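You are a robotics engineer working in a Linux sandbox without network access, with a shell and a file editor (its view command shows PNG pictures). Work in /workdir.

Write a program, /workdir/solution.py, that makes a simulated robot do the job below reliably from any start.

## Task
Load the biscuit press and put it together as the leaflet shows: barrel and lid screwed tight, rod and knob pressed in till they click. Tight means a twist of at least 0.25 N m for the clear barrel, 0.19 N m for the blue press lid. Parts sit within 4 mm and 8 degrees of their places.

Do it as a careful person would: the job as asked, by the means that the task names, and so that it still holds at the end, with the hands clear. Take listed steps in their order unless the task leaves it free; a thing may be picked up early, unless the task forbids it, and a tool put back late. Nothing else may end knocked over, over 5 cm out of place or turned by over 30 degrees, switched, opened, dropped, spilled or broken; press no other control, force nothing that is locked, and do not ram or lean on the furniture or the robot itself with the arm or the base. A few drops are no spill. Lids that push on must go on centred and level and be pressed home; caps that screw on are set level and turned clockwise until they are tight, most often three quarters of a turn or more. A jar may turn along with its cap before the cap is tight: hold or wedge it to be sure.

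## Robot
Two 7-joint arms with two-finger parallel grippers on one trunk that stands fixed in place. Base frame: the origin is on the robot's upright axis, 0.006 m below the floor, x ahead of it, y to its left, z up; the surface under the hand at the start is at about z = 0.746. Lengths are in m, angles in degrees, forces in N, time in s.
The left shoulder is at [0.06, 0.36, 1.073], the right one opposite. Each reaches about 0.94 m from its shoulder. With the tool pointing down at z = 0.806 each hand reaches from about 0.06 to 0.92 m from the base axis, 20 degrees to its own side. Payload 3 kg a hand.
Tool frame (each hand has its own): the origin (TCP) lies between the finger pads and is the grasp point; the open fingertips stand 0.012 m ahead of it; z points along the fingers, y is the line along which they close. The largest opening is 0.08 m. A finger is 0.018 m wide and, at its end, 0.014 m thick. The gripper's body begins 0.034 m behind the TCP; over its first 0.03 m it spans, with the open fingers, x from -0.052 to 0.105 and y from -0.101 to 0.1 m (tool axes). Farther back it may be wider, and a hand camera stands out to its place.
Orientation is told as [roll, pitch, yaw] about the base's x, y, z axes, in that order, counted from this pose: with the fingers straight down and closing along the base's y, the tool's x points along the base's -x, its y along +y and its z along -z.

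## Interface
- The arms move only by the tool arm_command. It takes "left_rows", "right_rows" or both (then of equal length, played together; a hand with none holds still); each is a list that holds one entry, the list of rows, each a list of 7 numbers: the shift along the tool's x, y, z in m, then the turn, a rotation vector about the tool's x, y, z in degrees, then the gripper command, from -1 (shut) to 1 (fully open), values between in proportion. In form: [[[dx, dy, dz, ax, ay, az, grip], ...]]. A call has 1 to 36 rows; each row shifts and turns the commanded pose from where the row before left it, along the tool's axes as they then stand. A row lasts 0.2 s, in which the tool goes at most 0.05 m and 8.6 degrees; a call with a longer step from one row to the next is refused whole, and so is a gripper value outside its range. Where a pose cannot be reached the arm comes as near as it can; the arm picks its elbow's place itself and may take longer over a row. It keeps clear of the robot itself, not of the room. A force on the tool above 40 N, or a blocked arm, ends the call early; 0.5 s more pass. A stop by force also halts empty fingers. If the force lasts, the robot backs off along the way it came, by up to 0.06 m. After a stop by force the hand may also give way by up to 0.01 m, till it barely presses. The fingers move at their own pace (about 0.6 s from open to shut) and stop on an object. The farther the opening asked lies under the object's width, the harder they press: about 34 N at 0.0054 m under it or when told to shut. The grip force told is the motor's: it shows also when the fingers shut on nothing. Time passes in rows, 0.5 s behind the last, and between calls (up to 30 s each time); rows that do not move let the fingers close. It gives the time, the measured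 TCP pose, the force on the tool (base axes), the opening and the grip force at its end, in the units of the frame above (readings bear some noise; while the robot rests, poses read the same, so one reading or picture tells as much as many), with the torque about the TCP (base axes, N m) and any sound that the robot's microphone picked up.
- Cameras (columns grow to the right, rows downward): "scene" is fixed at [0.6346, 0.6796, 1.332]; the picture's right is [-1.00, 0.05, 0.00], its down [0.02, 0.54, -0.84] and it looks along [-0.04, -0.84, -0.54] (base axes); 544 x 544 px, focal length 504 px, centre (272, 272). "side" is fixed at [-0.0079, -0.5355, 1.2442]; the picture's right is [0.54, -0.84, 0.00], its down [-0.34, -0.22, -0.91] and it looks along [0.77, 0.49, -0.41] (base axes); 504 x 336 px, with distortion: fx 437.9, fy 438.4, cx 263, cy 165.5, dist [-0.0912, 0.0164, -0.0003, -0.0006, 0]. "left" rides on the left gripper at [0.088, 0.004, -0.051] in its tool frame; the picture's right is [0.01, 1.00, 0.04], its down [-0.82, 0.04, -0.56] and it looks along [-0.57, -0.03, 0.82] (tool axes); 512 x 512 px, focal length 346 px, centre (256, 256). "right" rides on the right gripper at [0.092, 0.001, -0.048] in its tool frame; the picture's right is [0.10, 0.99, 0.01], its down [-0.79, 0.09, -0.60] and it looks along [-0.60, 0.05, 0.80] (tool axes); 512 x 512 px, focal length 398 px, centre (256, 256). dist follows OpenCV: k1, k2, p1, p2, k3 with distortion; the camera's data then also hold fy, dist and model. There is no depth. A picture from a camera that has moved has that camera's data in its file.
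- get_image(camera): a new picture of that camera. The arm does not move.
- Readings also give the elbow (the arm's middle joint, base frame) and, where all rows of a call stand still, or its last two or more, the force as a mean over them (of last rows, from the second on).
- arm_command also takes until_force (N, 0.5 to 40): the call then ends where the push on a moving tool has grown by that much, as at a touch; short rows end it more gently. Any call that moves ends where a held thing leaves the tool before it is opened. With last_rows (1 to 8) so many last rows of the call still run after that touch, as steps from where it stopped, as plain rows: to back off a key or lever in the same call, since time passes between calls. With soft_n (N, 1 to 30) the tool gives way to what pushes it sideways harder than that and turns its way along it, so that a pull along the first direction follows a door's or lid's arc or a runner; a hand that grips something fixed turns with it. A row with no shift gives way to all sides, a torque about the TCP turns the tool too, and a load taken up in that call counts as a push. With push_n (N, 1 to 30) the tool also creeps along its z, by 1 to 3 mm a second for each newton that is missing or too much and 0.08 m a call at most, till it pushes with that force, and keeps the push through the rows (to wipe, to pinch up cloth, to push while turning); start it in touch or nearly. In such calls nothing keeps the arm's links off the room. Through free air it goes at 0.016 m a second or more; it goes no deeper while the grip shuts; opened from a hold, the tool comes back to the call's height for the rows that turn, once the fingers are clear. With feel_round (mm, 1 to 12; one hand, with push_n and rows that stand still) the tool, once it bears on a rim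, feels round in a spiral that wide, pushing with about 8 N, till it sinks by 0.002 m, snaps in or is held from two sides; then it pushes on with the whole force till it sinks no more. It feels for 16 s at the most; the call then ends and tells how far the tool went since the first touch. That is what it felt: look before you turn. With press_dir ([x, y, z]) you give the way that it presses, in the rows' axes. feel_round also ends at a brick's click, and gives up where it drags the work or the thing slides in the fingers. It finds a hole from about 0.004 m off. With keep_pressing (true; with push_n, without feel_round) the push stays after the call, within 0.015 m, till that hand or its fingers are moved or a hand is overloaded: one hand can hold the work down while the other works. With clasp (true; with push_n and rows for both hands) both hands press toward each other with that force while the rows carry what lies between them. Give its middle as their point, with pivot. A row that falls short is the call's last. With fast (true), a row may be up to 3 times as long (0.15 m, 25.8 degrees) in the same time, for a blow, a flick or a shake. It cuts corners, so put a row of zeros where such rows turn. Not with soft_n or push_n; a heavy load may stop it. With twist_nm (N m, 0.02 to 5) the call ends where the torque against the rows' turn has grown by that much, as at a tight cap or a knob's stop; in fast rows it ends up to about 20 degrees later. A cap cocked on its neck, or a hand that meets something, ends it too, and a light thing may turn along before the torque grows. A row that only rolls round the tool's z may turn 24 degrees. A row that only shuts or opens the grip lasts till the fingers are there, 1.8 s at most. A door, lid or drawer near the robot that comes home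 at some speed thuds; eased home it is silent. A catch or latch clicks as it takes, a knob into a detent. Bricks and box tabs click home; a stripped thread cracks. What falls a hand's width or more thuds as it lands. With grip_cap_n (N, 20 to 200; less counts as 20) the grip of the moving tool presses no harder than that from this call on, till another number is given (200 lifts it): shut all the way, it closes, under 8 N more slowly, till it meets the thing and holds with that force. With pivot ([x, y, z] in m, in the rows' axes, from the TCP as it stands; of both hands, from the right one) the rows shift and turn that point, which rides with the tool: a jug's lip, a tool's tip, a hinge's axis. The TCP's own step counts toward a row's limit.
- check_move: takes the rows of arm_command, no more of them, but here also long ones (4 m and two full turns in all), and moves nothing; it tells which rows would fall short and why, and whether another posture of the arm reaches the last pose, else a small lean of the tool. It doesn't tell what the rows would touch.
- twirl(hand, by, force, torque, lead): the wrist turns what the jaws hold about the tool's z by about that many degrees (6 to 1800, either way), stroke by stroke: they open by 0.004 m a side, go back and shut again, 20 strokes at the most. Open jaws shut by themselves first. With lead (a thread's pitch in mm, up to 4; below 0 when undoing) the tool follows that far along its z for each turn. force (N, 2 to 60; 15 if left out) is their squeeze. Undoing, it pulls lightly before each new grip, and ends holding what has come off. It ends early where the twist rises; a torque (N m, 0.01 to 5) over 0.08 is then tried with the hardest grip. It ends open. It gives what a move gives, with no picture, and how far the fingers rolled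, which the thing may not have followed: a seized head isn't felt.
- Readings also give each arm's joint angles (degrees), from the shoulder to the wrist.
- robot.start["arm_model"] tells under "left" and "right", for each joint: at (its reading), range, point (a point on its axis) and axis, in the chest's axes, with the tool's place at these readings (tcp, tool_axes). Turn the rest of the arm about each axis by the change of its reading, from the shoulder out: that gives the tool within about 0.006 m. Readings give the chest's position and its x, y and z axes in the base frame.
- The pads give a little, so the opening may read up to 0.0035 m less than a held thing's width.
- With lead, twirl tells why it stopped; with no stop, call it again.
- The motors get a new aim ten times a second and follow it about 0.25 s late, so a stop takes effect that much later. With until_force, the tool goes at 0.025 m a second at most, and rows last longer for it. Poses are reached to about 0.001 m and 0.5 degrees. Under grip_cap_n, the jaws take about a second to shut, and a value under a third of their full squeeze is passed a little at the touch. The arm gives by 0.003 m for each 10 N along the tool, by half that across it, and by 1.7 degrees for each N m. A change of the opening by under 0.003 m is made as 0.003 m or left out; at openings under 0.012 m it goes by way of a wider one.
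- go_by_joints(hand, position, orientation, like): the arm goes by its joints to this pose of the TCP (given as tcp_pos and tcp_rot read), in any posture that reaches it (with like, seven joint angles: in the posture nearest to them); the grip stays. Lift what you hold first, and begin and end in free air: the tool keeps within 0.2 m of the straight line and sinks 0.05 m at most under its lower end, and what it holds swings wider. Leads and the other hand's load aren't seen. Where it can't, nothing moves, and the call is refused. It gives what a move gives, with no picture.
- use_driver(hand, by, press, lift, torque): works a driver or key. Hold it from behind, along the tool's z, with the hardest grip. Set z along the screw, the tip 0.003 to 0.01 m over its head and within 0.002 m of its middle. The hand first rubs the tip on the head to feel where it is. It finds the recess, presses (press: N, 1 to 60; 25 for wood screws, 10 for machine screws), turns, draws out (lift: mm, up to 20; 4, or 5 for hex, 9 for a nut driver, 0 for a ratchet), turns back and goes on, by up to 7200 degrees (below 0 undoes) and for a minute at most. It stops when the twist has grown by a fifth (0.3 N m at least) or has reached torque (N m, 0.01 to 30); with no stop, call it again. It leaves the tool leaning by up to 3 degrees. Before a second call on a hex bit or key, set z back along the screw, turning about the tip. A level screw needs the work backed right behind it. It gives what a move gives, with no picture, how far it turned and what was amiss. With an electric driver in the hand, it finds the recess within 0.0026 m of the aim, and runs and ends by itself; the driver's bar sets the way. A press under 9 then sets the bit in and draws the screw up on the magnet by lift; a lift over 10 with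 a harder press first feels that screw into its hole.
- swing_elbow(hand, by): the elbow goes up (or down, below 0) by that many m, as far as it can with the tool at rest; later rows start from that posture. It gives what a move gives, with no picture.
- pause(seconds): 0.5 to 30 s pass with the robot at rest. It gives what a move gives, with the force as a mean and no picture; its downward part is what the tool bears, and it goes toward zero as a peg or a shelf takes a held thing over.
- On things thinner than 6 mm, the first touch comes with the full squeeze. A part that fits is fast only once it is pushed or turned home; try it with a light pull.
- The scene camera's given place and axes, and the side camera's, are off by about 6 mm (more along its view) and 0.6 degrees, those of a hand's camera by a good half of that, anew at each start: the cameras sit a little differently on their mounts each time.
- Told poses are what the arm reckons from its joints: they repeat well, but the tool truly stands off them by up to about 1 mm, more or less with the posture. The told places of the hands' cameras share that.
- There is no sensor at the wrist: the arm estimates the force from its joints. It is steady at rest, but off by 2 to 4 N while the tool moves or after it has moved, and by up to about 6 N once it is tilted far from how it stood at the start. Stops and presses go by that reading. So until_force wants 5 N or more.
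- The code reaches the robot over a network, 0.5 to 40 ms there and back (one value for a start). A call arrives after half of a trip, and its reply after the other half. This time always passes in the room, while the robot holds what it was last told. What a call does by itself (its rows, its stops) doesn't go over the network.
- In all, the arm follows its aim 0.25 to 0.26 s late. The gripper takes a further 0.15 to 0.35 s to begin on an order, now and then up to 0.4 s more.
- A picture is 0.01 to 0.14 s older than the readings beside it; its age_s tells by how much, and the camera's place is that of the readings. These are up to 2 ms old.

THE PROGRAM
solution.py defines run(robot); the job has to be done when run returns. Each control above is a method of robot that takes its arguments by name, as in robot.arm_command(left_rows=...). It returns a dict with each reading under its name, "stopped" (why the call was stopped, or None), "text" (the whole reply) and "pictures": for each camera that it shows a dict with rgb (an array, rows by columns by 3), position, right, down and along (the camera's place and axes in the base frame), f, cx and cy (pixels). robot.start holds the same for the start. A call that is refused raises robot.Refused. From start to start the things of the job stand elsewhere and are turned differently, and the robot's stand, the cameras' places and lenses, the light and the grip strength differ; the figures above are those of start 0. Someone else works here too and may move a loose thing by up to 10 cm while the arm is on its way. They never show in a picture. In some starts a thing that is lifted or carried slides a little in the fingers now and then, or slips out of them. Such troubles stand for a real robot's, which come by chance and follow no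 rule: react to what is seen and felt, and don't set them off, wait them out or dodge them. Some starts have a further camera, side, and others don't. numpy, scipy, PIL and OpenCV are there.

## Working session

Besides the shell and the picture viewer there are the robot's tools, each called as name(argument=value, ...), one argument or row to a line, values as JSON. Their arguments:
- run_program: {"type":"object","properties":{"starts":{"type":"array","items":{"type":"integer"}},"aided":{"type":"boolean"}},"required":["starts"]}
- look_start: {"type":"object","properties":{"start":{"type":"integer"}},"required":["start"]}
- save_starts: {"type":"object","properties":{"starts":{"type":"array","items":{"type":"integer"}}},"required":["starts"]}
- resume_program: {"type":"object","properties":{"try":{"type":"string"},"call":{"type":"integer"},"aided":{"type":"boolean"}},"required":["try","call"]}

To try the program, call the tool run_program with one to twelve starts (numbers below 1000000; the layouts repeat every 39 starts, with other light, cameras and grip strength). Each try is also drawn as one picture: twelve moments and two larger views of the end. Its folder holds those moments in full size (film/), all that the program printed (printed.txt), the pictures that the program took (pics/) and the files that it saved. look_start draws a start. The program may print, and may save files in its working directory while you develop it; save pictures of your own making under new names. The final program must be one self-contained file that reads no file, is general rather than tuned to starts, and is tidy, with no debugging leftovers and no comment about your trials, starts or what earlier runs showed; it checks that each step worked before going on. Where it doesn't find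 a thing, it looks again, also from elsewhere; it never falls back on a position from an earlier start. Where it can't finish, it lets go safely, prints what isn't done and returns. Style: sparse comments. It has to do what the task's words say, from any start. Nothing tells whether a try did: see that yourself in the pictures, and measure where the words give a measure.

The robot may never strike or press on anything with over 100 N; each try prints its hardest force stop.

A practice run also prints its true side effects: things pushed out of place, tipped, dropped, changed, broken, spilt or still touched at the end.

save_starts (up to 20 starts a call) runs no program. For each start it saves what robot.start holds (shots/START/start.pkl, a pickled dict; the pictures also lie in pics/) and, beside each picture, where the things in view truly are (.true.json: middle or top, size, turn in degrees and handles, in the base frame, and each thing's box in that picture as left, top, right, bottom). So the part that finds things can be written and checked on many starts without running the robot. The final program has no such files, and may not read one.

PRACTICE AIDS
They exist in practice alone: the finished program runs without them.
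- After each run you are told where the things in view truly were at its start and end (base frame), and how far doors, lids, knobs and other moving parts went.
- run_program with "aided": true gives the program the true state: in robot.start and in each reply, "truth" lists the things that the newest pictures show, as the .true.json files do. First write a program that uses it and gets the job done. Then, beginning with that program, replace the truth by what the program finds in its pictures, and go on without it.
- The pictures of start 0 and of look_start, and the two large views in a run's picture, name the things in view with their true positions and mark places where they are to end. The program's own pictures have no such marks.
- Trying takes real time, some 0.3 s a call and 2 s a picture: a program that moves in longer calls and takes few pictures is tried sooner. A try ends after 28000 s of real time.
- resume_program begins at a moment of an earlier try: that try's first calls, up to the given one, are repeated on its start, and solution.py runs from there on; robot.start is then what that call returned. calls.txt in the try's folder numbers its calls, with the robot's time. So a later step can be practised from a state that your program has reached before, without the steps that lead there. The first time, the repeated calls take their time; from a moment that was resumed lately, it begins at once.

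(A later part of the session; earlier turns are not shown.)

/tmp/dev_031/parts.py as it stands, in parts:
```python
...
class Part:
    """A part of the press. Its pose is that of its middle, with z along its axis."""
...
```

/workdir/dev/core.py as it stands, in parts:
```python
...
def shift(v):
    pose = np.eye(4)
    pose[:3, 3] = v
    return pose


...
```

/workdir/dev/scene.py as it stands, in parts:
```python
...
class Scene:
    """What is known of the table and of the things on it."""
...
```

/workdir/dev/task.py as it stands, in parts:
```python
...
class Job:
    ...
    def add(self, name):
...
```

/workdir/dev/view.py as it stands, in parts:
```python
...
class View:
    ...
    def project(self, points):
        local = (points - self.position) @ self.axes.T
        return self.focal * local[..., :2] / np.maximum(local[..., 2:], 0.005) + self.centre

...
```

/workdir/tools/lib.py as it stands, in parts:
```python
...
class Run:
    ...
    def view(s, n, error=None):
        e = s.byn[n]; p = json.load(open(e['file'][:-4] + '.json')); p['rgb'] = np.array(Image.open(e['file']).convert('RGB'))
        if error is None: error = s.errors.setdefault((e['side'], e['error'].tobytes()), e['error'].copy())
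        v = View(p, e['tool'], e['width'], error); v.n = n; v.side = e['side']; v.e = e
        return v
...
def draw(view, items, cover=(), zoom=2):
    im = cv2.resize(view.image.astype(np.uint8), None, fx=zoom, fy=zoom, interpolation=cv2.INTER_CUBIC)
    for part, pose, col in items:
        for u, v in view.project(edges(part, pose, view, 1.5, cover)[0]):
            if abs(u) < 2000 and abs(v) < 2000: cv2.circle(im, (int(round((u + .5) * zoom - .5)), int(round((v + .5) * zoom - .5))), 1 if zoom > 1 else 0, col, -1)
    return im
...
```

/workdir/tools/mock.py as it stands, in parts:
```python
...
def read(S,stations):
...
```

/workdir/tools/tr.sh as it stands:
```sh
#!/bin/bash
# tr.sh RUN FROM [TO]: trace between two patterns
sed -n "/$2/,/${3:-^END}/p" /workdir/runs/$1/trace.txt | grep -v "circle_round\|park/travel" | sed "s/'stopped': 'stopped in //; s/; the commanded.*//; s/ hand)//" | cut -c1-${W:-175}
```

run_program(
  starts=[121,138,139,140],
  aided=true,
)

```text
start 121: the program ran to its end; ended at 288 s after 221 calls; force stops 1, the hardest at 40 N; side effects: none; picture: runs/032_start121/film.png
truly, at the start (base frame, m): press foot middle [0.624, -0.004, 0.744], turned -52.0 degrees; star disc middle [0.648, 0.161, 0.765], turned 80.0 degrees; chilled dough log middle [0.723, -0.02, 0.772], turned -152.0 degrees; white piston middle [0.805, -0.073, 0.746], turned -26.0 degrees; red dosing collar middle [0.652, -0.173, 0.74], turned 143.0 degrees; black cross handle middle [0.791, -0.197, 0.739], turned 103.0 degrees; clear barrel middle [0.769, 0.066, 0.756], turned -115.0 degrees; piston rod middle [0.645, 0.091, 0.783], turned -122.0 degrees; blue press lid middle [0.497, -0.12, 0.745], turned -4.0 degrees; blue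 end knob middle [0.819, 0.012, 0.741], turned -142.0 degrees; parts holder middle [0.647, 0.132, 0.747], turned -93.0 degrees
truly, at the end (base frame, m): press foot middle [0.496, 0.0, 0.744], turned -53.0 degrees; star disc middle [0.496, 0.0, 0.745], turned 20.0 degrees; chilled dough log middle [0.723, -0.02, 0.772], turned -152.0 degrees; white piston middle [0.805, -0.073, 0.746], turned -26.0 degrees; red dosing collar middle [0.652, -0.173, 0.74], turned 143.0 degrees; black cross handle middle [0.791, -0.197, 0.739], turned 103.0 degrees; clear barrel middle [0.769, 0.066, 0.756], turned -115.0 degrees; piston rod middle [0.645, 0.091, 0.783], turned -122.0 degrees; blue press lid middle [0.46, -0.064, 0.745], turned -5.0 degrees; blue end knob middle [0.819, 0.012, 0.741], turned -142.0 degrees
Could not set in the barrel: there is no room to take the barrel
Could not set in the barrel: the barrel is not where it was seen
Not done: set in the barrel, screw the barrel tight, load the dough, put in the piston, set in the rod, click the rod home, set on the lid, screw the lid tight, slip on the collar, slip on the handle, set on the knob, click the knob home

start 138: the program ran to its end; ended at 235 s after 153 calls; force stops 0; side effects: pr barrel is still touched; picture: runs/032_start138/film.png
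truly, at the start (base frame, m): press foot middle [0.816, -0.078, 0.746], turned 21.0 degrees; star disc middle [0.583, -0.031, 0.765], turned -74.0 degrees; chilled dough log middle [0.749, -0.008, 0.772], turned -40.0 degrees; white piston middle [0.69, -0.486, 0.747], turned -96.0 degrees; red dosing collar middle [0.62, -0.334, 0.743], turned 111.0 degrees; black cross handle middle [0.483, -0.388, 0.742], turned -98.0 degrees; clear barrel middle [0.693, -0.22, 0.757], turned 16.0 degrees; piston rod middle [0.556, -0.098, 0.782], turned -169.0 degrees; blue press lid middle [0.528, -0.452, 0.746], turned -6.0 degrees; blue end knob middle [0.587, -0.255, 0.743], turned -39.0 degrees; parts holder middle [0.569, -0.062, 0.749], turned -110.0 degrees; biscuit fence middle [0.778, 0.086, 0.757], turned -83.0 degrees; biscuit fence middle [0.767, 0.179, 0.757], turned -83.0 degrees; biscuit chimney middle [0.704, 0.298, 0.752], turned -106.0 degrees; red lollipop middle [0.836, 0.074, 0.771], turned -83.0 degrees; biscuit rack middle [0.801, 0.136, 0.742], turned -83.0 degrees
truly, at the end (base frame, m): press foot middle [0.441, -0.016, 0.746], turned 22.0 degrees; star disc middle [0.441, -0.016, 0.747], turned -103.0 degrees; chilled dough log middle [0.749, -0.008, 0.772], turned -40.0 degrees; white piston middle [0.69, -0.486, 0.747], turned -96.0 degrees; red dosing collar middle [0.62, -0.334, 0.743], turned 111.0 degrees; black cross handle middle [0.483, -0.388, 0.742], turned -98.0 degrees; clear barrel middle [0.693, -0.22, 0.787], turned -82.0 degrees; piston rod middle [0.556, -0.098, 0.782], turned -169.0 degrees; blue press lid middle [0.528, -0.452, 0.746], turned -6.0 degrees; blue end knob middle [0.587, -0.255, 0.743], turned -39.0 degrees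; press leaflet middle [0.934, -0.282, 0.866], turned -101.0 degrees; parts holder middle [0.569, -0.062, 0.749], turned -110.0 degrees; biscuit fence middle [0.778, 0.086, 0.757], turned -83.0 degrees; red lollipop middle [0.836, 0.074, 0.771], turned -83.0 degrees; biscuit rack middle [0.801, 0.136, 0.742], turned -83.0 degrees; biscuit tree middle [0.828, 0.141, 0.772], turned -83.0 degrees
Could not set in the barrel: there is no free way for the hand
Could not set in the barrel: there is no free way for the hand
Not done: set in the barrel, screw the barrel tight, load the dough, put in the piston, set in the rod, click the rod home, set on the lid, screw the lid tight, slip on the collar, slip on the handle, set on the knob, click the knob home

start 139: the program ran to its end; ended at 407 s after 312 calls; force stops 0; side effects: none; picture: runs/032_start139/film.png
truly, at the start (base frame, m): press foot middle [0.838, -0.244, 0.76], turned 78.0 degrees; star disc middle [0.645, 0.269, 0.78], turned -74.0 degrees; chilled dough log middle [0.9, 0.205, 0.787], turned -77.0 degrees; white piston middle [0.754, 0.16, 0.762], turned -67.0 degrees; red dosing collar middle [0.706, -0.089, 0.757], turned 146.0 degrees; black cross handle middle [0.604, -0.078, 0.756], turned 156.0 degrees; clear barrel middle [0.684, 0.08, 0.772], turned -163.0 degrees; piston rod middle [0.676, 0.209, 0.797], turned -38.0 degrees; blue press lid middle [0.799, -0.056, 0.761], turned 177.0 degrees; blue end knob middle [0.839, 0.067, 0.757], turned 141.0 degrees; parts holder middle [0.655, 0.242, 0.763], turned -58.0 degrees; red lollipop middle [0.807, 0.423, 0.786], turned -74.0 degrees; biscuit fence middle [0.746, 0.427, 0.772], turned -74.0 degrees; biscuit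 chimney middle [0.664, 0.462, 0.768], turned -118.0 degrees; biscuit tree middle [0.788, 0.49, 0.787], turned -74.0 degrees
truly, at the end (base frame, m): press foot middle [0.496, 0.0, 0.76], turned 78.0 degrees; star disc middle [0.496, 0.0, 0.761], turned -149.0 degrees; chilled dough log middle [0.9, 0.205, 0.787], turned -77.0 degrees; white piston middle [0.754, 0.16, 0.762], turned -67.0 degrees; red dosing collar middle [0.706, -0.089, 0.757], turned 146.0 degrees; black cross handle middle [0.604, -0.078, 0.756], turned 156.0 degrees; clear barrel middle [0.517, 0.215, 0.797], turned 0.0 degrees; piston rod middle [0.676, 0.209, 0.797], turned -38.0 degrees; blue press lid middle [0.799, -0.056, 0.761], turned 177.0 degrees; blue end knob middle [0.839, 0.067, 0.757], turned 141.0 degrees; biscuit chimney middle [0.664, 0.462, 0.768], turned -118.0 degrees; parts holder middle [0.655, 0.242, 0.763], turned -58.0 degrees; biscuit fence middle [0.721, 0.519, 0.772], turned -74.0 degrees; biscuit fence middle [0.746, 0.427, 0.772], turned -74.0 degrees
Could not set in the barrel: the barrel does not go in
Could not set in the barrel: there is no room to take the barrel
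Not done: set in the barrel, screw the barrel tight, load the dough, put in the piston, set in the rod, click the rod home, set on the lid, screw the lid tight, slip on the collar, slip on the handle, set on the knob, click the knob home

start 140: the program ran to its end; ended at 743 s after 567 calls; force stops 0; side effects: none; picture: runs/032_start140/film.png
truly, at the start (base frame, m): press foot middle [0.732, 0.354, 0.751], turned 85.0 degrees; star disc middle [0.656, 0.322, 0.77], turned -73.0 degrees; chilled dough log middle [0.74, 0.481, 0.777], turned -7.0 degrees; white piston middle [0.757, 0.26, 0.752], turned -78.0 degrees; red dosing collar middle [0.619, -0.107, 0.748], turned -52.0 degrees; black cross handle middle [0.755, 0.012, 0.747], turned 29.0 degrees; clear barrel middle [0.554, 0.121, 0.762], turned 10.0 degrees; piston rod middle [0.68, 0.258, 0.786], turned 35.0 degrees; blue press lid middle [0.778, 0.127, 0.752], turned -140.0 degrees; blue end knob middle [0.804, 0.191, 0.748], turned 73.0 degrees; parts holder middle [0.668, 0.294, 0.754], turned -71.0 degrees
truly, at the end (base frame, m): press foot middle [0.498, -0.026, 0.751], turned 11.0 degrees; star disc middle [0.497, -0.026, 0.752], turned -102.0 degrees; chilled dough log middle [0.497, -0.028, 0.791], turned -99.0 degrees; white piston middle [0.498, -0.027, 0.842], turned -78.0 degrees; red dosing collar middle [0.619, -0.107, 0.748], turned -52.0 degrees; black cross handle middle [0.755, 0.012, 0.747], turned 29.0 degrees; clear barrel middle [0.498, -0.026, 0.8], turned -50.0 degrees; piston rod middle [0.522, 0.217, 0.782], turned 33.0 degrees; blue press lid middle [0.778, 0.127, 0.752], turned -140.0 degrees; blue end knob middle [0.804, 0.191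, 0.748], turned 73.0 degrees; biscuit chimney middle [0.538, 0.639, 0.757], turned -118.0 degrees; biscuit fence middle [0.664, 0.586, 0.764], turned -74.0 degrees; parts holder middle [0.668, 0.294, 0.754], turned -71.0 degrees
Could not set in the rod: the rod does not go in
Could not set in the rod: the rod does not go in
Not done: set in the rod, click the rod home, set on the lid, screw the lid tight, slip on the collar, slip on the handle, set on the knob, click the knob home
```

```bash
cd /workdir && W=150 tools/tr.sh 032_start121 "set in the barrel" | grep -v "survey/travel" | head -24; echo; W=150 tools/tr.sh 032_start138 "set in the barrel" | grep -v "survey/travel" | head -14
```

```text
STEP 141 set in the barrel
 > pick 141 barrel 
 < pick 141 TROUBLE there is no room to take the barrel
 > pick 141 barrel  
 < pick 141 TROUBLE there is no room to take the barrel
FAILED 141 set in the barrel Cramped('there is no room to take the barrel') ['add', 'take', 'pick', 'choose_grasp']
 > survey 143
STEP 215 set in the barrel
 > pick 215 barrel 
 < pick 215 TROUBLE there is no room to take the barrel
 > pick 215 barrel  
  fit locate barrel [217, 219] at [834.7 649.8 757.3] moved [-7.9 -4.1 1.4] rot 0.6 err [65.7 583.8 1.3] tilt 90 grow -0.7% score 0.08
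 < pick 219 TROUBLE the barrel is not where it was seen
FAILED 219 set in the barrel Trouble('the barrel is not where it was seen') ['add', 'take', 'pick', 'locate']
END t 288 k 1.0219 table 0.7316 cpu 71

STEP 143 set in the barrel
 > pick 143 barrel 
  fit locate barrel [146, 148] at [691.8 -219.2 757.1] moved [-1.7 -1.0 0.4] rot 0.5 err [-1.2 0.8 0.1] tilt 90 grow 0.1% score 0.56
  . 149 pick/travel r 2 203 [721.8 -209.7 812.2] [9 -30 -169] F [-0 3 0] Tz -0.01 0.02 w 60.1 0.1  
  . 150 reach/trim r 11 206 [722.9 -209.9 760.9] [9 -30 -168] F [-1 3 1] Tz 0.18 -0.01 w 60.1 0.1  
  . 151 grip/jaws r 1 207 [723.0 -210.1 760.7] [9 -30 -168] F [-2 3 1] Tz 0.26 -0.03 w 45.0 28.7  
  . 152 pick/nudge r 3 208 [723.0 -210.4 791.0] [9 -30 -168] F [-0 0 -1] Tz -0.13 -0.01 w 45.0 29.2  
 > set_down 152 right
 < set_down 152 TROUBLE there is no free way for the hand
FAILED 152 set in the barrel Cramped('there is no free way for the hand') ['add', 'take', 'set_down', 'travel']
 > set_down 152 right
 < set_down 152 TROUBLE there is no free way for the hand
 > survey 152
 < survey 152 TROUBLE there is no free way for the hand
```

```bash
cd /workdir && for r in 139 140; do grep "fit\|STEP\|FAILED" runs/032_start$r/trace.txt | grep -v "locate \|calibrate" | cut -c1-140 | awk '/fit sight/{k=$3 $4; if(c[k]++>1) next} 1' | sed -n '3,38p' | sed 's/ at \[[^]]*\]//; s/  fit //'; echo; done
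```

```text
STEP 118 lay in the star disc
fit_press foot [128, 130] moved [-0.3 -0.1 0.0] rot 0.0 err [-0.0 -0.3 0.7] tilt 0  score 0.68
fit_press foot [133] moved [-0.0 0.3 -0.3] rot 0.0 err [-0.3 0.3 0.4] tilt 0  score 0.66
sight foot [133] moved [0.0 0.0 -0.0] rot 0.0 err [-0.3 0.0 0.7] tilt 0  score 0.66
sight disc [133] moved [0.5 0.0 -0.3] rot -1.5 err [0.1 -0.3 -0.4] tilt 0  score 0.54
sight disc [133] moved [0.5 0.0 -0.3] rot -1.5 err [0.1 -0.3 -0.4] tilt 0  score 0.54
fit_press foot [135] moved [-0.0 0.4 -0.3] rot 0.0 err [-0.3 0.4 0.3] tilt 0  score 0.50
sight foot [135] moved [-0.0 0.0 -0.0] rot 0.0 err [-0.3 0.0 0.7] tilt 0  score 0.50
sight disc [135] moved [-0.1 0.0 0.2] rot 0.2 err [0.8 0.1 -0.4] tilt 1  score 0.45
sight disc [135] moved [-0.1 0.0 0.2] rot 0.2 err [0.8 0.1 -0.4] tilt 1  score 0.45
fit_press foot [144] moved [0.0 0.3 -0.4] rot 0.0 err [-0.3 0.3 0.3] tilt 0  score 0.63
check disc [143, 144] moved [1.9 -0.3 10.1] rot 0.0 err [1.8 -0.7 11.2] tilt 0  score 0.65
STEP 144 set in the barrel
fit_press foot [169, 171] moved [-0.2 -1.5 0.0] rot 0.0 err [-0.2 -1.9 0.7] tilt 0  score 0.76
fit_press foot [174] moved [-0.0 -0.2 0.3] rot 0.0 err [-1.9 -0.0 1.0] tilt 0  score 0.63
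sight foot [174] moved [0.0 -0.0 0.0] rot 0.0 err [-1.9 0.2 0.7] tilt 0  score 0.63
sight barrel [174] moved [-1.4 -0.0 0.6] rot 0.3 err [-1.6 0.1 0.6] tilt 0  score 0.52
sight barrel [174] moved [-1.4 -0.0 0.6] rot 0.3 err [-1.6 0.1 0.6] tilt 0  score 0.52
fit_press foot [176] moved [-0.0 -0.1 0.4] rot 0.0 err [-1.9 0.1 1.1] tilt 0  score 0.59
sight foot [176] moved [0.0 0.0 -0.0] rot 0.0 err [-1.9 0.2 0.7] tilt 0  score 0.57
sight barrel [176] moved [-0.2 0.0 0.6] rot -0.1 err [-1.8 0.3 0.6] tilt 0  score 0.45
sight barrel [176] moved [1.3 -0.0 7.8] rot 0.1 err [-0.3 0.3 7.7] tilt 0  score 0.44
FAILED 233 set in the barrel Trouble('the barrel does not go in') ['add', 'sink']
STEP 311 set in the barrel
FAILED 311 set in the barrel Cramped('there is no room to take the barrel') ['add', 'take', 'pick', 'choose_grasp']

STEP 118 lay in the star disc
fit_press foot [129, 131] moved [0.4 -1.2 0.0] rot 0.0 err [-0.0 -0.6 0.2] tilt 0  score 0.70
fit_press foot [134] moved [0.0 0.4 0.5] rot 0.0 err [-0.6 0.4 0.7] tilt 0  score 0.63
sight foot [134] moved [-0.0 0.0 0.0] rot 0.0 err [-0.6 0.0 0.2] tilt 0  score 0.63
sight disc [134] moved [-0.1 -0.0 -0.0] rot 0.1 err [-0.3 0.1 -0.1] tilt 0  score 0.56
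sight disc [134] moved [-20.3 0.0 -0.4] rot -0.3 err [-20.4 0.1 -0.5] tilt 0  score 0.48
fit_press foot [136] moved [0.0 0.3 0.3] rot 0.0 err [-0.6 0.4 0.4] tilt 0  score 0.49
sight foot [136] moved [-0.0 0.0 0.0] rot 0.0 err [-0.6 0.0 0.2] tilt 0  score 0.49
sight disc [136] moved [-0.6 -0.0 -0.2] rot -0.4 err [-0.6 0.2 0.0] tilt 0  score 0.42
sight disc [136] moved [26.3 0.0 9.7] rot -0.5 err [26.3 0.2 9.9] tilt 0  score 0.32
fit_press foot [145] moved [0.0 0.3 0.3] rot 0.0 err [-0.6 0.3 0.5] tilt 0  score 0.62
check disc [144, 145] moved [-2.5 0.0 10.2] rot 0.0 err [-2.5 0.5 10.7] tilt 0  score 0.78
STEP 145 set in the barrel
fit_press foot [170, 172] moved [0.2 -0.4 0.0] rot 0.0 err [0.2 -1.0 0.2] tilt 0  score 0.71
fit_press foot [175] moved [-0.0 0.5 0.5] rot 0.0 err [-1.0 0.4 0.7] tilt 0  score 0.64
sight foot [175] moved [-0.0 0.0 -0.0] rot 0.0 err [-1.0 -0.2 0.2] tilt 0  score 0.64
sight barrel [175] moved [-0.5 0.0 0.6] rot -0.3 err [-0.4 0.6 1.3] tilt 0  score 0.53
sight barrel [175] moved [-0.5 0.0 0.6] rot -0.3 err [-0.4 0.6 1.3] tilt 0  score 0.53
fit_press foot [177] moved [0.0 0.6 0.5] rot 0.0 err [-1.0 0.4 0.6] tilt 0  score 0.63
sight foot [177] moved [-0.0 0.0 0.0] rot 0.0 err [-1.0 -0.1 0.2] tilt 0  score 0.62
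sight barrel [177] moved [-0.0 0.0 -0.9] rot 0.1 err [-0.6 0.4 0.6] tilt 0  score 0.53
sight barrel [177] moved [-0.0 0.0 -0.9] rot 0.1 err [-0.6 0.4 0.6] tilt 0  score 0.53
fit_press foot [203] moved [0.0 0.3 0.4] rot 0.0 err [0.0 0.2 0.5] tilt 0  score 0.51
check barrel [202, 203] moved [-0.8 -0.9 0.3] rot 0.0 err [-0.6 -0.8 0.3] tilt 0  score 0.55
STEP 203 screw the barrel tight
fit_press barrel [206, 208] moved [-0.3 1.0 0.0] rot 0.0 err [-0.1 1.1 -0.1] tilt 0  score 0.71
fit_press barrel [250] moved [1.5 -0.5 0.0] rot 0.0 err [-0.4 2.4 0.0] tilt 0  score 0.54
STEP 273 load the dough
fit_press barrel [288, 290] moved [0.7 -2.9 0.0] rot 0.0 err [-0.6 -0.5 0.4] tilt 0  score 0.67
fit_press barrel [293] moved [-0.0 0.8 0.9] rot 0.0 err [-0.5 1.4 1.2] tilt 0  score 0.68
sight barrel [293] moved [0.0 0.3 -0.3] rot 0.0 err [-0.5 0.9 0.1] tilt 0  score 0.65
sight dough [293] moved [-0.6 -0.0 0.7] rot 0.2 err [-0.4 -0.7 0.5] tilt 0  score 0.77
sight dough [293] moved [-0.6 -0.0 0.7] rot 0.2 err [-0.4 -0.7 0.5] tilt 0  score 0.77
fit_press barrel [295] moved [0.0 0.7 0.9] rot 0.0 err [-0.5 1.6 1.0] tilt 0  score 0.68
sight barrel [295] moved [0.0 0.6 -0.0] rot 0.0 err [-0.5 1.5 0.0] tilt 0  score 0.63
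sight dough [295] moved [0.1 0.0 -0.3] rot -0.2 err [-0.7 -0.3 -0.0] tilt 0  score 0.77
```

```bash
cd /workdir && grep "passed its limit" -B3 -A1 runs/032_start121/trace.txt | cut -c1-200; cat > /tmp/a.py <<'E'
exec(open('/workdir/tools/lib.py').read())
r=Run('032_start121'); last=None
for e in r.log:
    t=e['T'].get('lid')
    if t and t['centre']!=last: print(e['n'],e['side'],t['centre'],t['call']); last=t['centre']
    if t: prev=t['call']
print([ (e['n'],e['T']['lid']['call']) for e in r.log if 75<e['n']<145])
r=Run('032_start139'); ims=[]
for f in r.fits:
    if f['who']=='fit_press' and f['views'] in ([169,171],[174]):
        for n in f['views']:
            v=r.view(n); Part.scale=v.e['k']; S=Scene(); 
            for k,p in f['cover'].items(): S.parts[k].pose=f['result'][0]@p
            im=draw(v,[(S.parts['foot'],S.parts['foot'].pose,(255,0,0))],[S.parts['disc']],zoom=4); u,w=(v.project(S.parts['foot'].centre)*4).astype(int); ims.append(im[w-240:w+240,u-240:u+240])
Image.fromarray(np.hstack(ims)).save('/tmp/v.png')
E
python3 /tmp/a.py
```

```text
  . 72 survey/travel r 2 60 [440.9 -426.9 1097.5] [0 21 0] F [-1 1 -1] Tz -0.27 -0.17 w 79.9 0.0  
STEP 73 stand the foot
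  . 74 touch_table/travel r 18 95 [495.6 0.5 759.3] [0 -0 45] F [-1 2 -1] Tz 0.03 0.01 w 0.0 18.1  
  . 75 lower/trim r 12 96 [496.1 -0.6 743.7] [0 -0 45] F [-1 1 1] Tz -0.09 -0.05 w 9.9 0.1 !! {'stopped': 'stopped in row 7 (right hand): the force on the tool passed its limit at 40'} 
  . 76 lower/nudge r 3 98 [496.2 -0.5 743.5] [0 -0 45] F [-3 -1 8] Tz -0.08 -0.05 w 0.0 0.1  
3 left [0.497, -0.12, 0.745] 3
80 right [0.46, -0.064, 0.745] 80
[(80, 80), (82, 82), (92, 92), (94, 94), (96, 96), (98, 98), (100, 100), (102, 102), (105, 105), (107, 107), (109, 109), (111, 111), (113, 113), (115, 115), (117, 117), (119, 119), (125, 125), (127, 127), (130, 130), (132, 132), (140, 140), (141, 141)]
```

View /tmp/v.png

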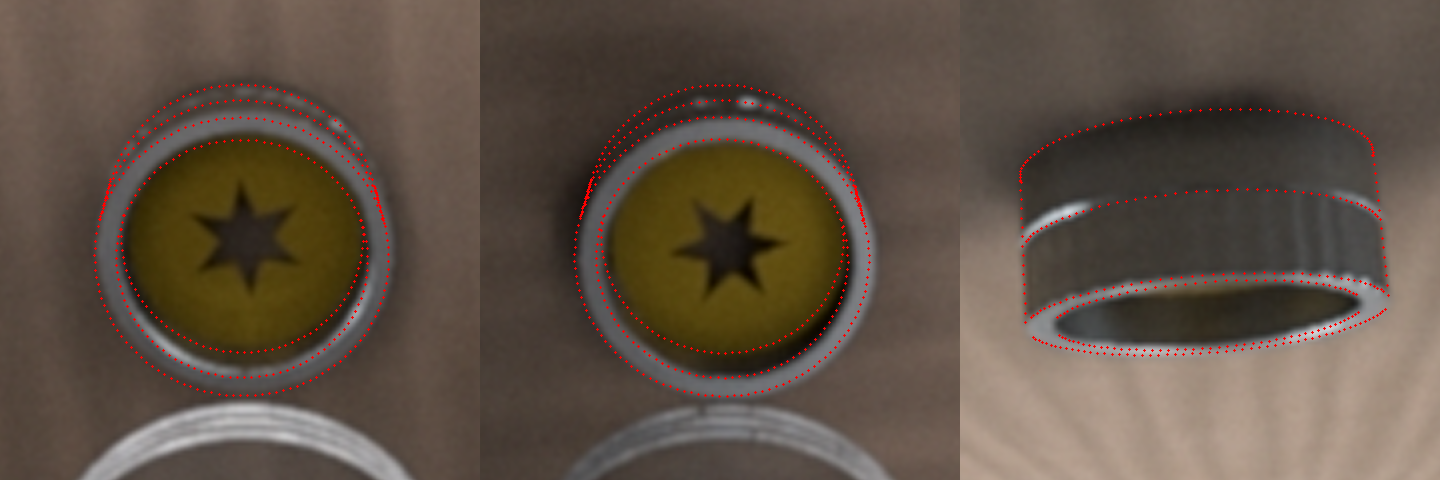

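```bash
cd /workdir && W=165 tools/tr.sh 032_start140 "set in the rod" "FAILED" | sed 's/ at \[[^]]*\]//; s/Tz.* w /w /' | awk '/fit sight/{k=$3 $4; if(c[k]++>1) next} 1' | head -36; cat > /tmp/show.py <<'E'
exec(open('/workdir/tools/lib.py').read())
def show(r, picks, zoom=5, half=(150,330), path='/tmp/v.png'):
    ims=[]
    for n,at in picks:
        v=r.view(n); Part.scale=v.e['k']; S=Scene(); items=[]; off=np.zeros(3)
        seen=set()
        for f in r.fits:
            if n in f['views']:
                if f['who']=='fit_press' and len(f['views'])==1: off=f['result'][0][:3,3]
                for k,p in f['group'].items():
                    if k in seen: continue
                    seen.add(k); S.parts[k].pose=(np.eye(4) if f['who']=='fit_press' else shift(off))@f['result'][0]@p; items.append((S.parts[k],S.parts[k].pose,[(255,0,0),(0,255,0),(255,0,255),(0,255,255)][len(seen)%4]))
        u,w=(v.project(v.e['poses'][at][:3,3]+Z*0.02)*zoom).astype(int)
        for it in ([],items):
            im=draw(v,it,zoom=zoom); im=np.pad(im,((400,400),(400,400),(0,0))); ims.append(im[400+w-half[1]:400+w+half[1],400+u-half[0]:400+u+half[0]][::-1,::-1])
    Image.fromarray(np.hstack(ims)).save(path)
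E
cat > /tmp/a.py <<'E'
exec(open('/tmp/show.py').read())
r=Run('032_start140'); ns=[f['views'][0] for f in r.fits if 'piston' in f['group'] and f['who'] in('sight','enters_hub') and 'rod' in f['cover']]
show(r,[(n,'piston') for n in ns[:3]],half=(130,300))
E
python3 /tmp/a.py
```

```text
STEP 331 set in the rod
 > pick 331 rod 
  fit locate rod [334, 336] moved [1.2 -5.5 -0.4] rot 0.0 err [-0.3 -0.2 -0.2] tilt 0 grow 0.0% score 0.45
  . 337 pick/travel l 1 519 [679.7 258.1 852.5] [-0 -0 -180] F [-1 1 2] w 23.7 0.0  
  . 338 reach/trim l 7 521 [679.2 257.3 818.2] [0 -0 -180] F [-1 -1 2] w 23.7 0.1  
  . 339 grip/jaws l 1 522 [679.5 257.6 818.2] [0 -0 -180] F [-1 -1 2] w 7.4 43.9  
  . 340 pick/nudge l 3 523 [679.4 257.7 848.4] [0 -0 -180] F [0 -0 0] w 7.4 44.6  
  fit fit_press barrel [342, 344] moved [-0.3 0.4 0.0] rot 0.0 err [-0.7 -0.8 -0.4] tilt 0  score 0.64
  fit add piston [342, 344] moved [-1.4 -0.3 0.0] rot 0.0 err [3.4 0.1 8.7] tilt 0  score 0.53
  . 345 add/travel l 1 530 [500.3 -26.2 969.0] [-0 -0 180] F [-2 1 1] w 7.4 43.9  
  . 346 add/travel r 16 534 [497.0 -165.0 934.9] [-0 -39 90] F [-1 -1 1] w 80.0 0.1  
  fit fit_press barrel [347] moved [-0.0 -0.2 1.4] rot 0.0 err [-0.8 0.6 1.0] tilt 0  score 0.62
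  fit sight piston [347] moved [-0.0 0.5 -0.8] rot 0.0 err [0.0 -2.8 7.9] tilt 0  score 0.08
  fit sight rod [347] moved [-0.2 0.0 0.7] rot 0.4 err [-0.0 0.1 1.6] tilt 0  score 0.62
  fit sight rod [347] moved [-0.1 -0.0 6.2] rot 0.4 err [0.1 0.1 7.2] tilt 0  score 0.31
  . 348 add/trim l 3 536 [501.5 -26.1 946.5] [0 -1 180] F [-2 1 1] w 7.4 43.6  
  fit fit_press barrel [349] moved [0.0 0.2 1.4] rot 0.0 err [-0.8 1.0 1.0] tilt 0  score 0.61
  fit sight piston [349] moved [-0.0 -0.0 0.4] rot 0.0 err [0.0 -2.9 8.3] tilt 0  score 0.08
  fit sight rod [349] moved [0.1 -0.0 -0.3] rot -0.5 err [-0.5 0.3 1.3] tilt 0  score 0.49
  fit sight rod [349] moved [-8.3 -0.0 25.0] rot 0.4 err [-9.0 0.3 26.6] tilt 0  score 0.24
  . 350 add/trim l 1 536 [500.6 -25.8 943.5] [-0 -0 180] F [-3 1 1] w 7.4 43.9  
  . 351 sink/trim l 1 537 [500.8 -26.0 941.8] [-0 -0 180] F [-3 1 1] w 7.4 43.8  
  . 352 lower/trim l 3 538 [500.7 -25.5 933.7] [-0 -0 180] F [-0 2 1] w 7.4 44.1  
  fit fit_press barrel [353] moved [-0.0 0.2 1.4] rot 0.0 err [-0.8 1.0 1.0] tilt 0  score 0.60
  fit enters_hub piston [353] moved [0.0 3.3 -6.6] rot 0.0 err [0.0 0.4 1.7] tilt 0  score 0.28
  . 354 sink/nudge l 1 539 [500.4 -26.6 942.3] [-0 -0 180] F [-0 2 0] w 7.4 43.8  
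  . 355 sink/trim l 1 540 [500.9 -25.6 941.2] [-0 -0 180] F [-1 2 1] w 7.4 43.8  
  . 356 lower/trim l 3 541 [500.8 -27.6 933.7] [0 -0 180] F [-1 0 4] w 7.4 44.0  
  fit fit_press barrel [357] moved [0.0 0.2 1.5] rot 0.0 err [-0.8 1.0 1.1] tilt 0  score 0.60
  fit enters_hub piston [357] moved [-0.0 3.3 -6.1] rot 0.0 err [0.0 0.4 2.2] tilt 0  score 0.29
  . 358 sink/nudge l 1 542 [500.3 -27.6 942.4] [0 -0 180] F [-1 0 3] w 7.4 44.8  
  . 359 sink/trim l 1 542 [501.1 -24.5 941.1] [-0 -0 180] F [-2 0 1] w 7.4 43.6  
  . 360 lower/trim l 3 544 [500.5 -25.3 933.2] [-0 -0 180] F [-2 0 2] w 7.4 43.7  
  fit fit_press barrel [361] moved [0.0 0.2 1.4] rot 0.0 err [-0.8 1.0 1.0] tilt 0  score 0.60
  fit enters_hub piston [361] moved [0.0 3.3 -6.6] rot 0.0 err [0.0 0.5 1.7] tilt 0  score 0.24
  . 362 sink/nudge l 1 544 [500.9 -25.3 943.0] [-0 -0 -180] F [-1 1 2] w 7.4 44.3  
```

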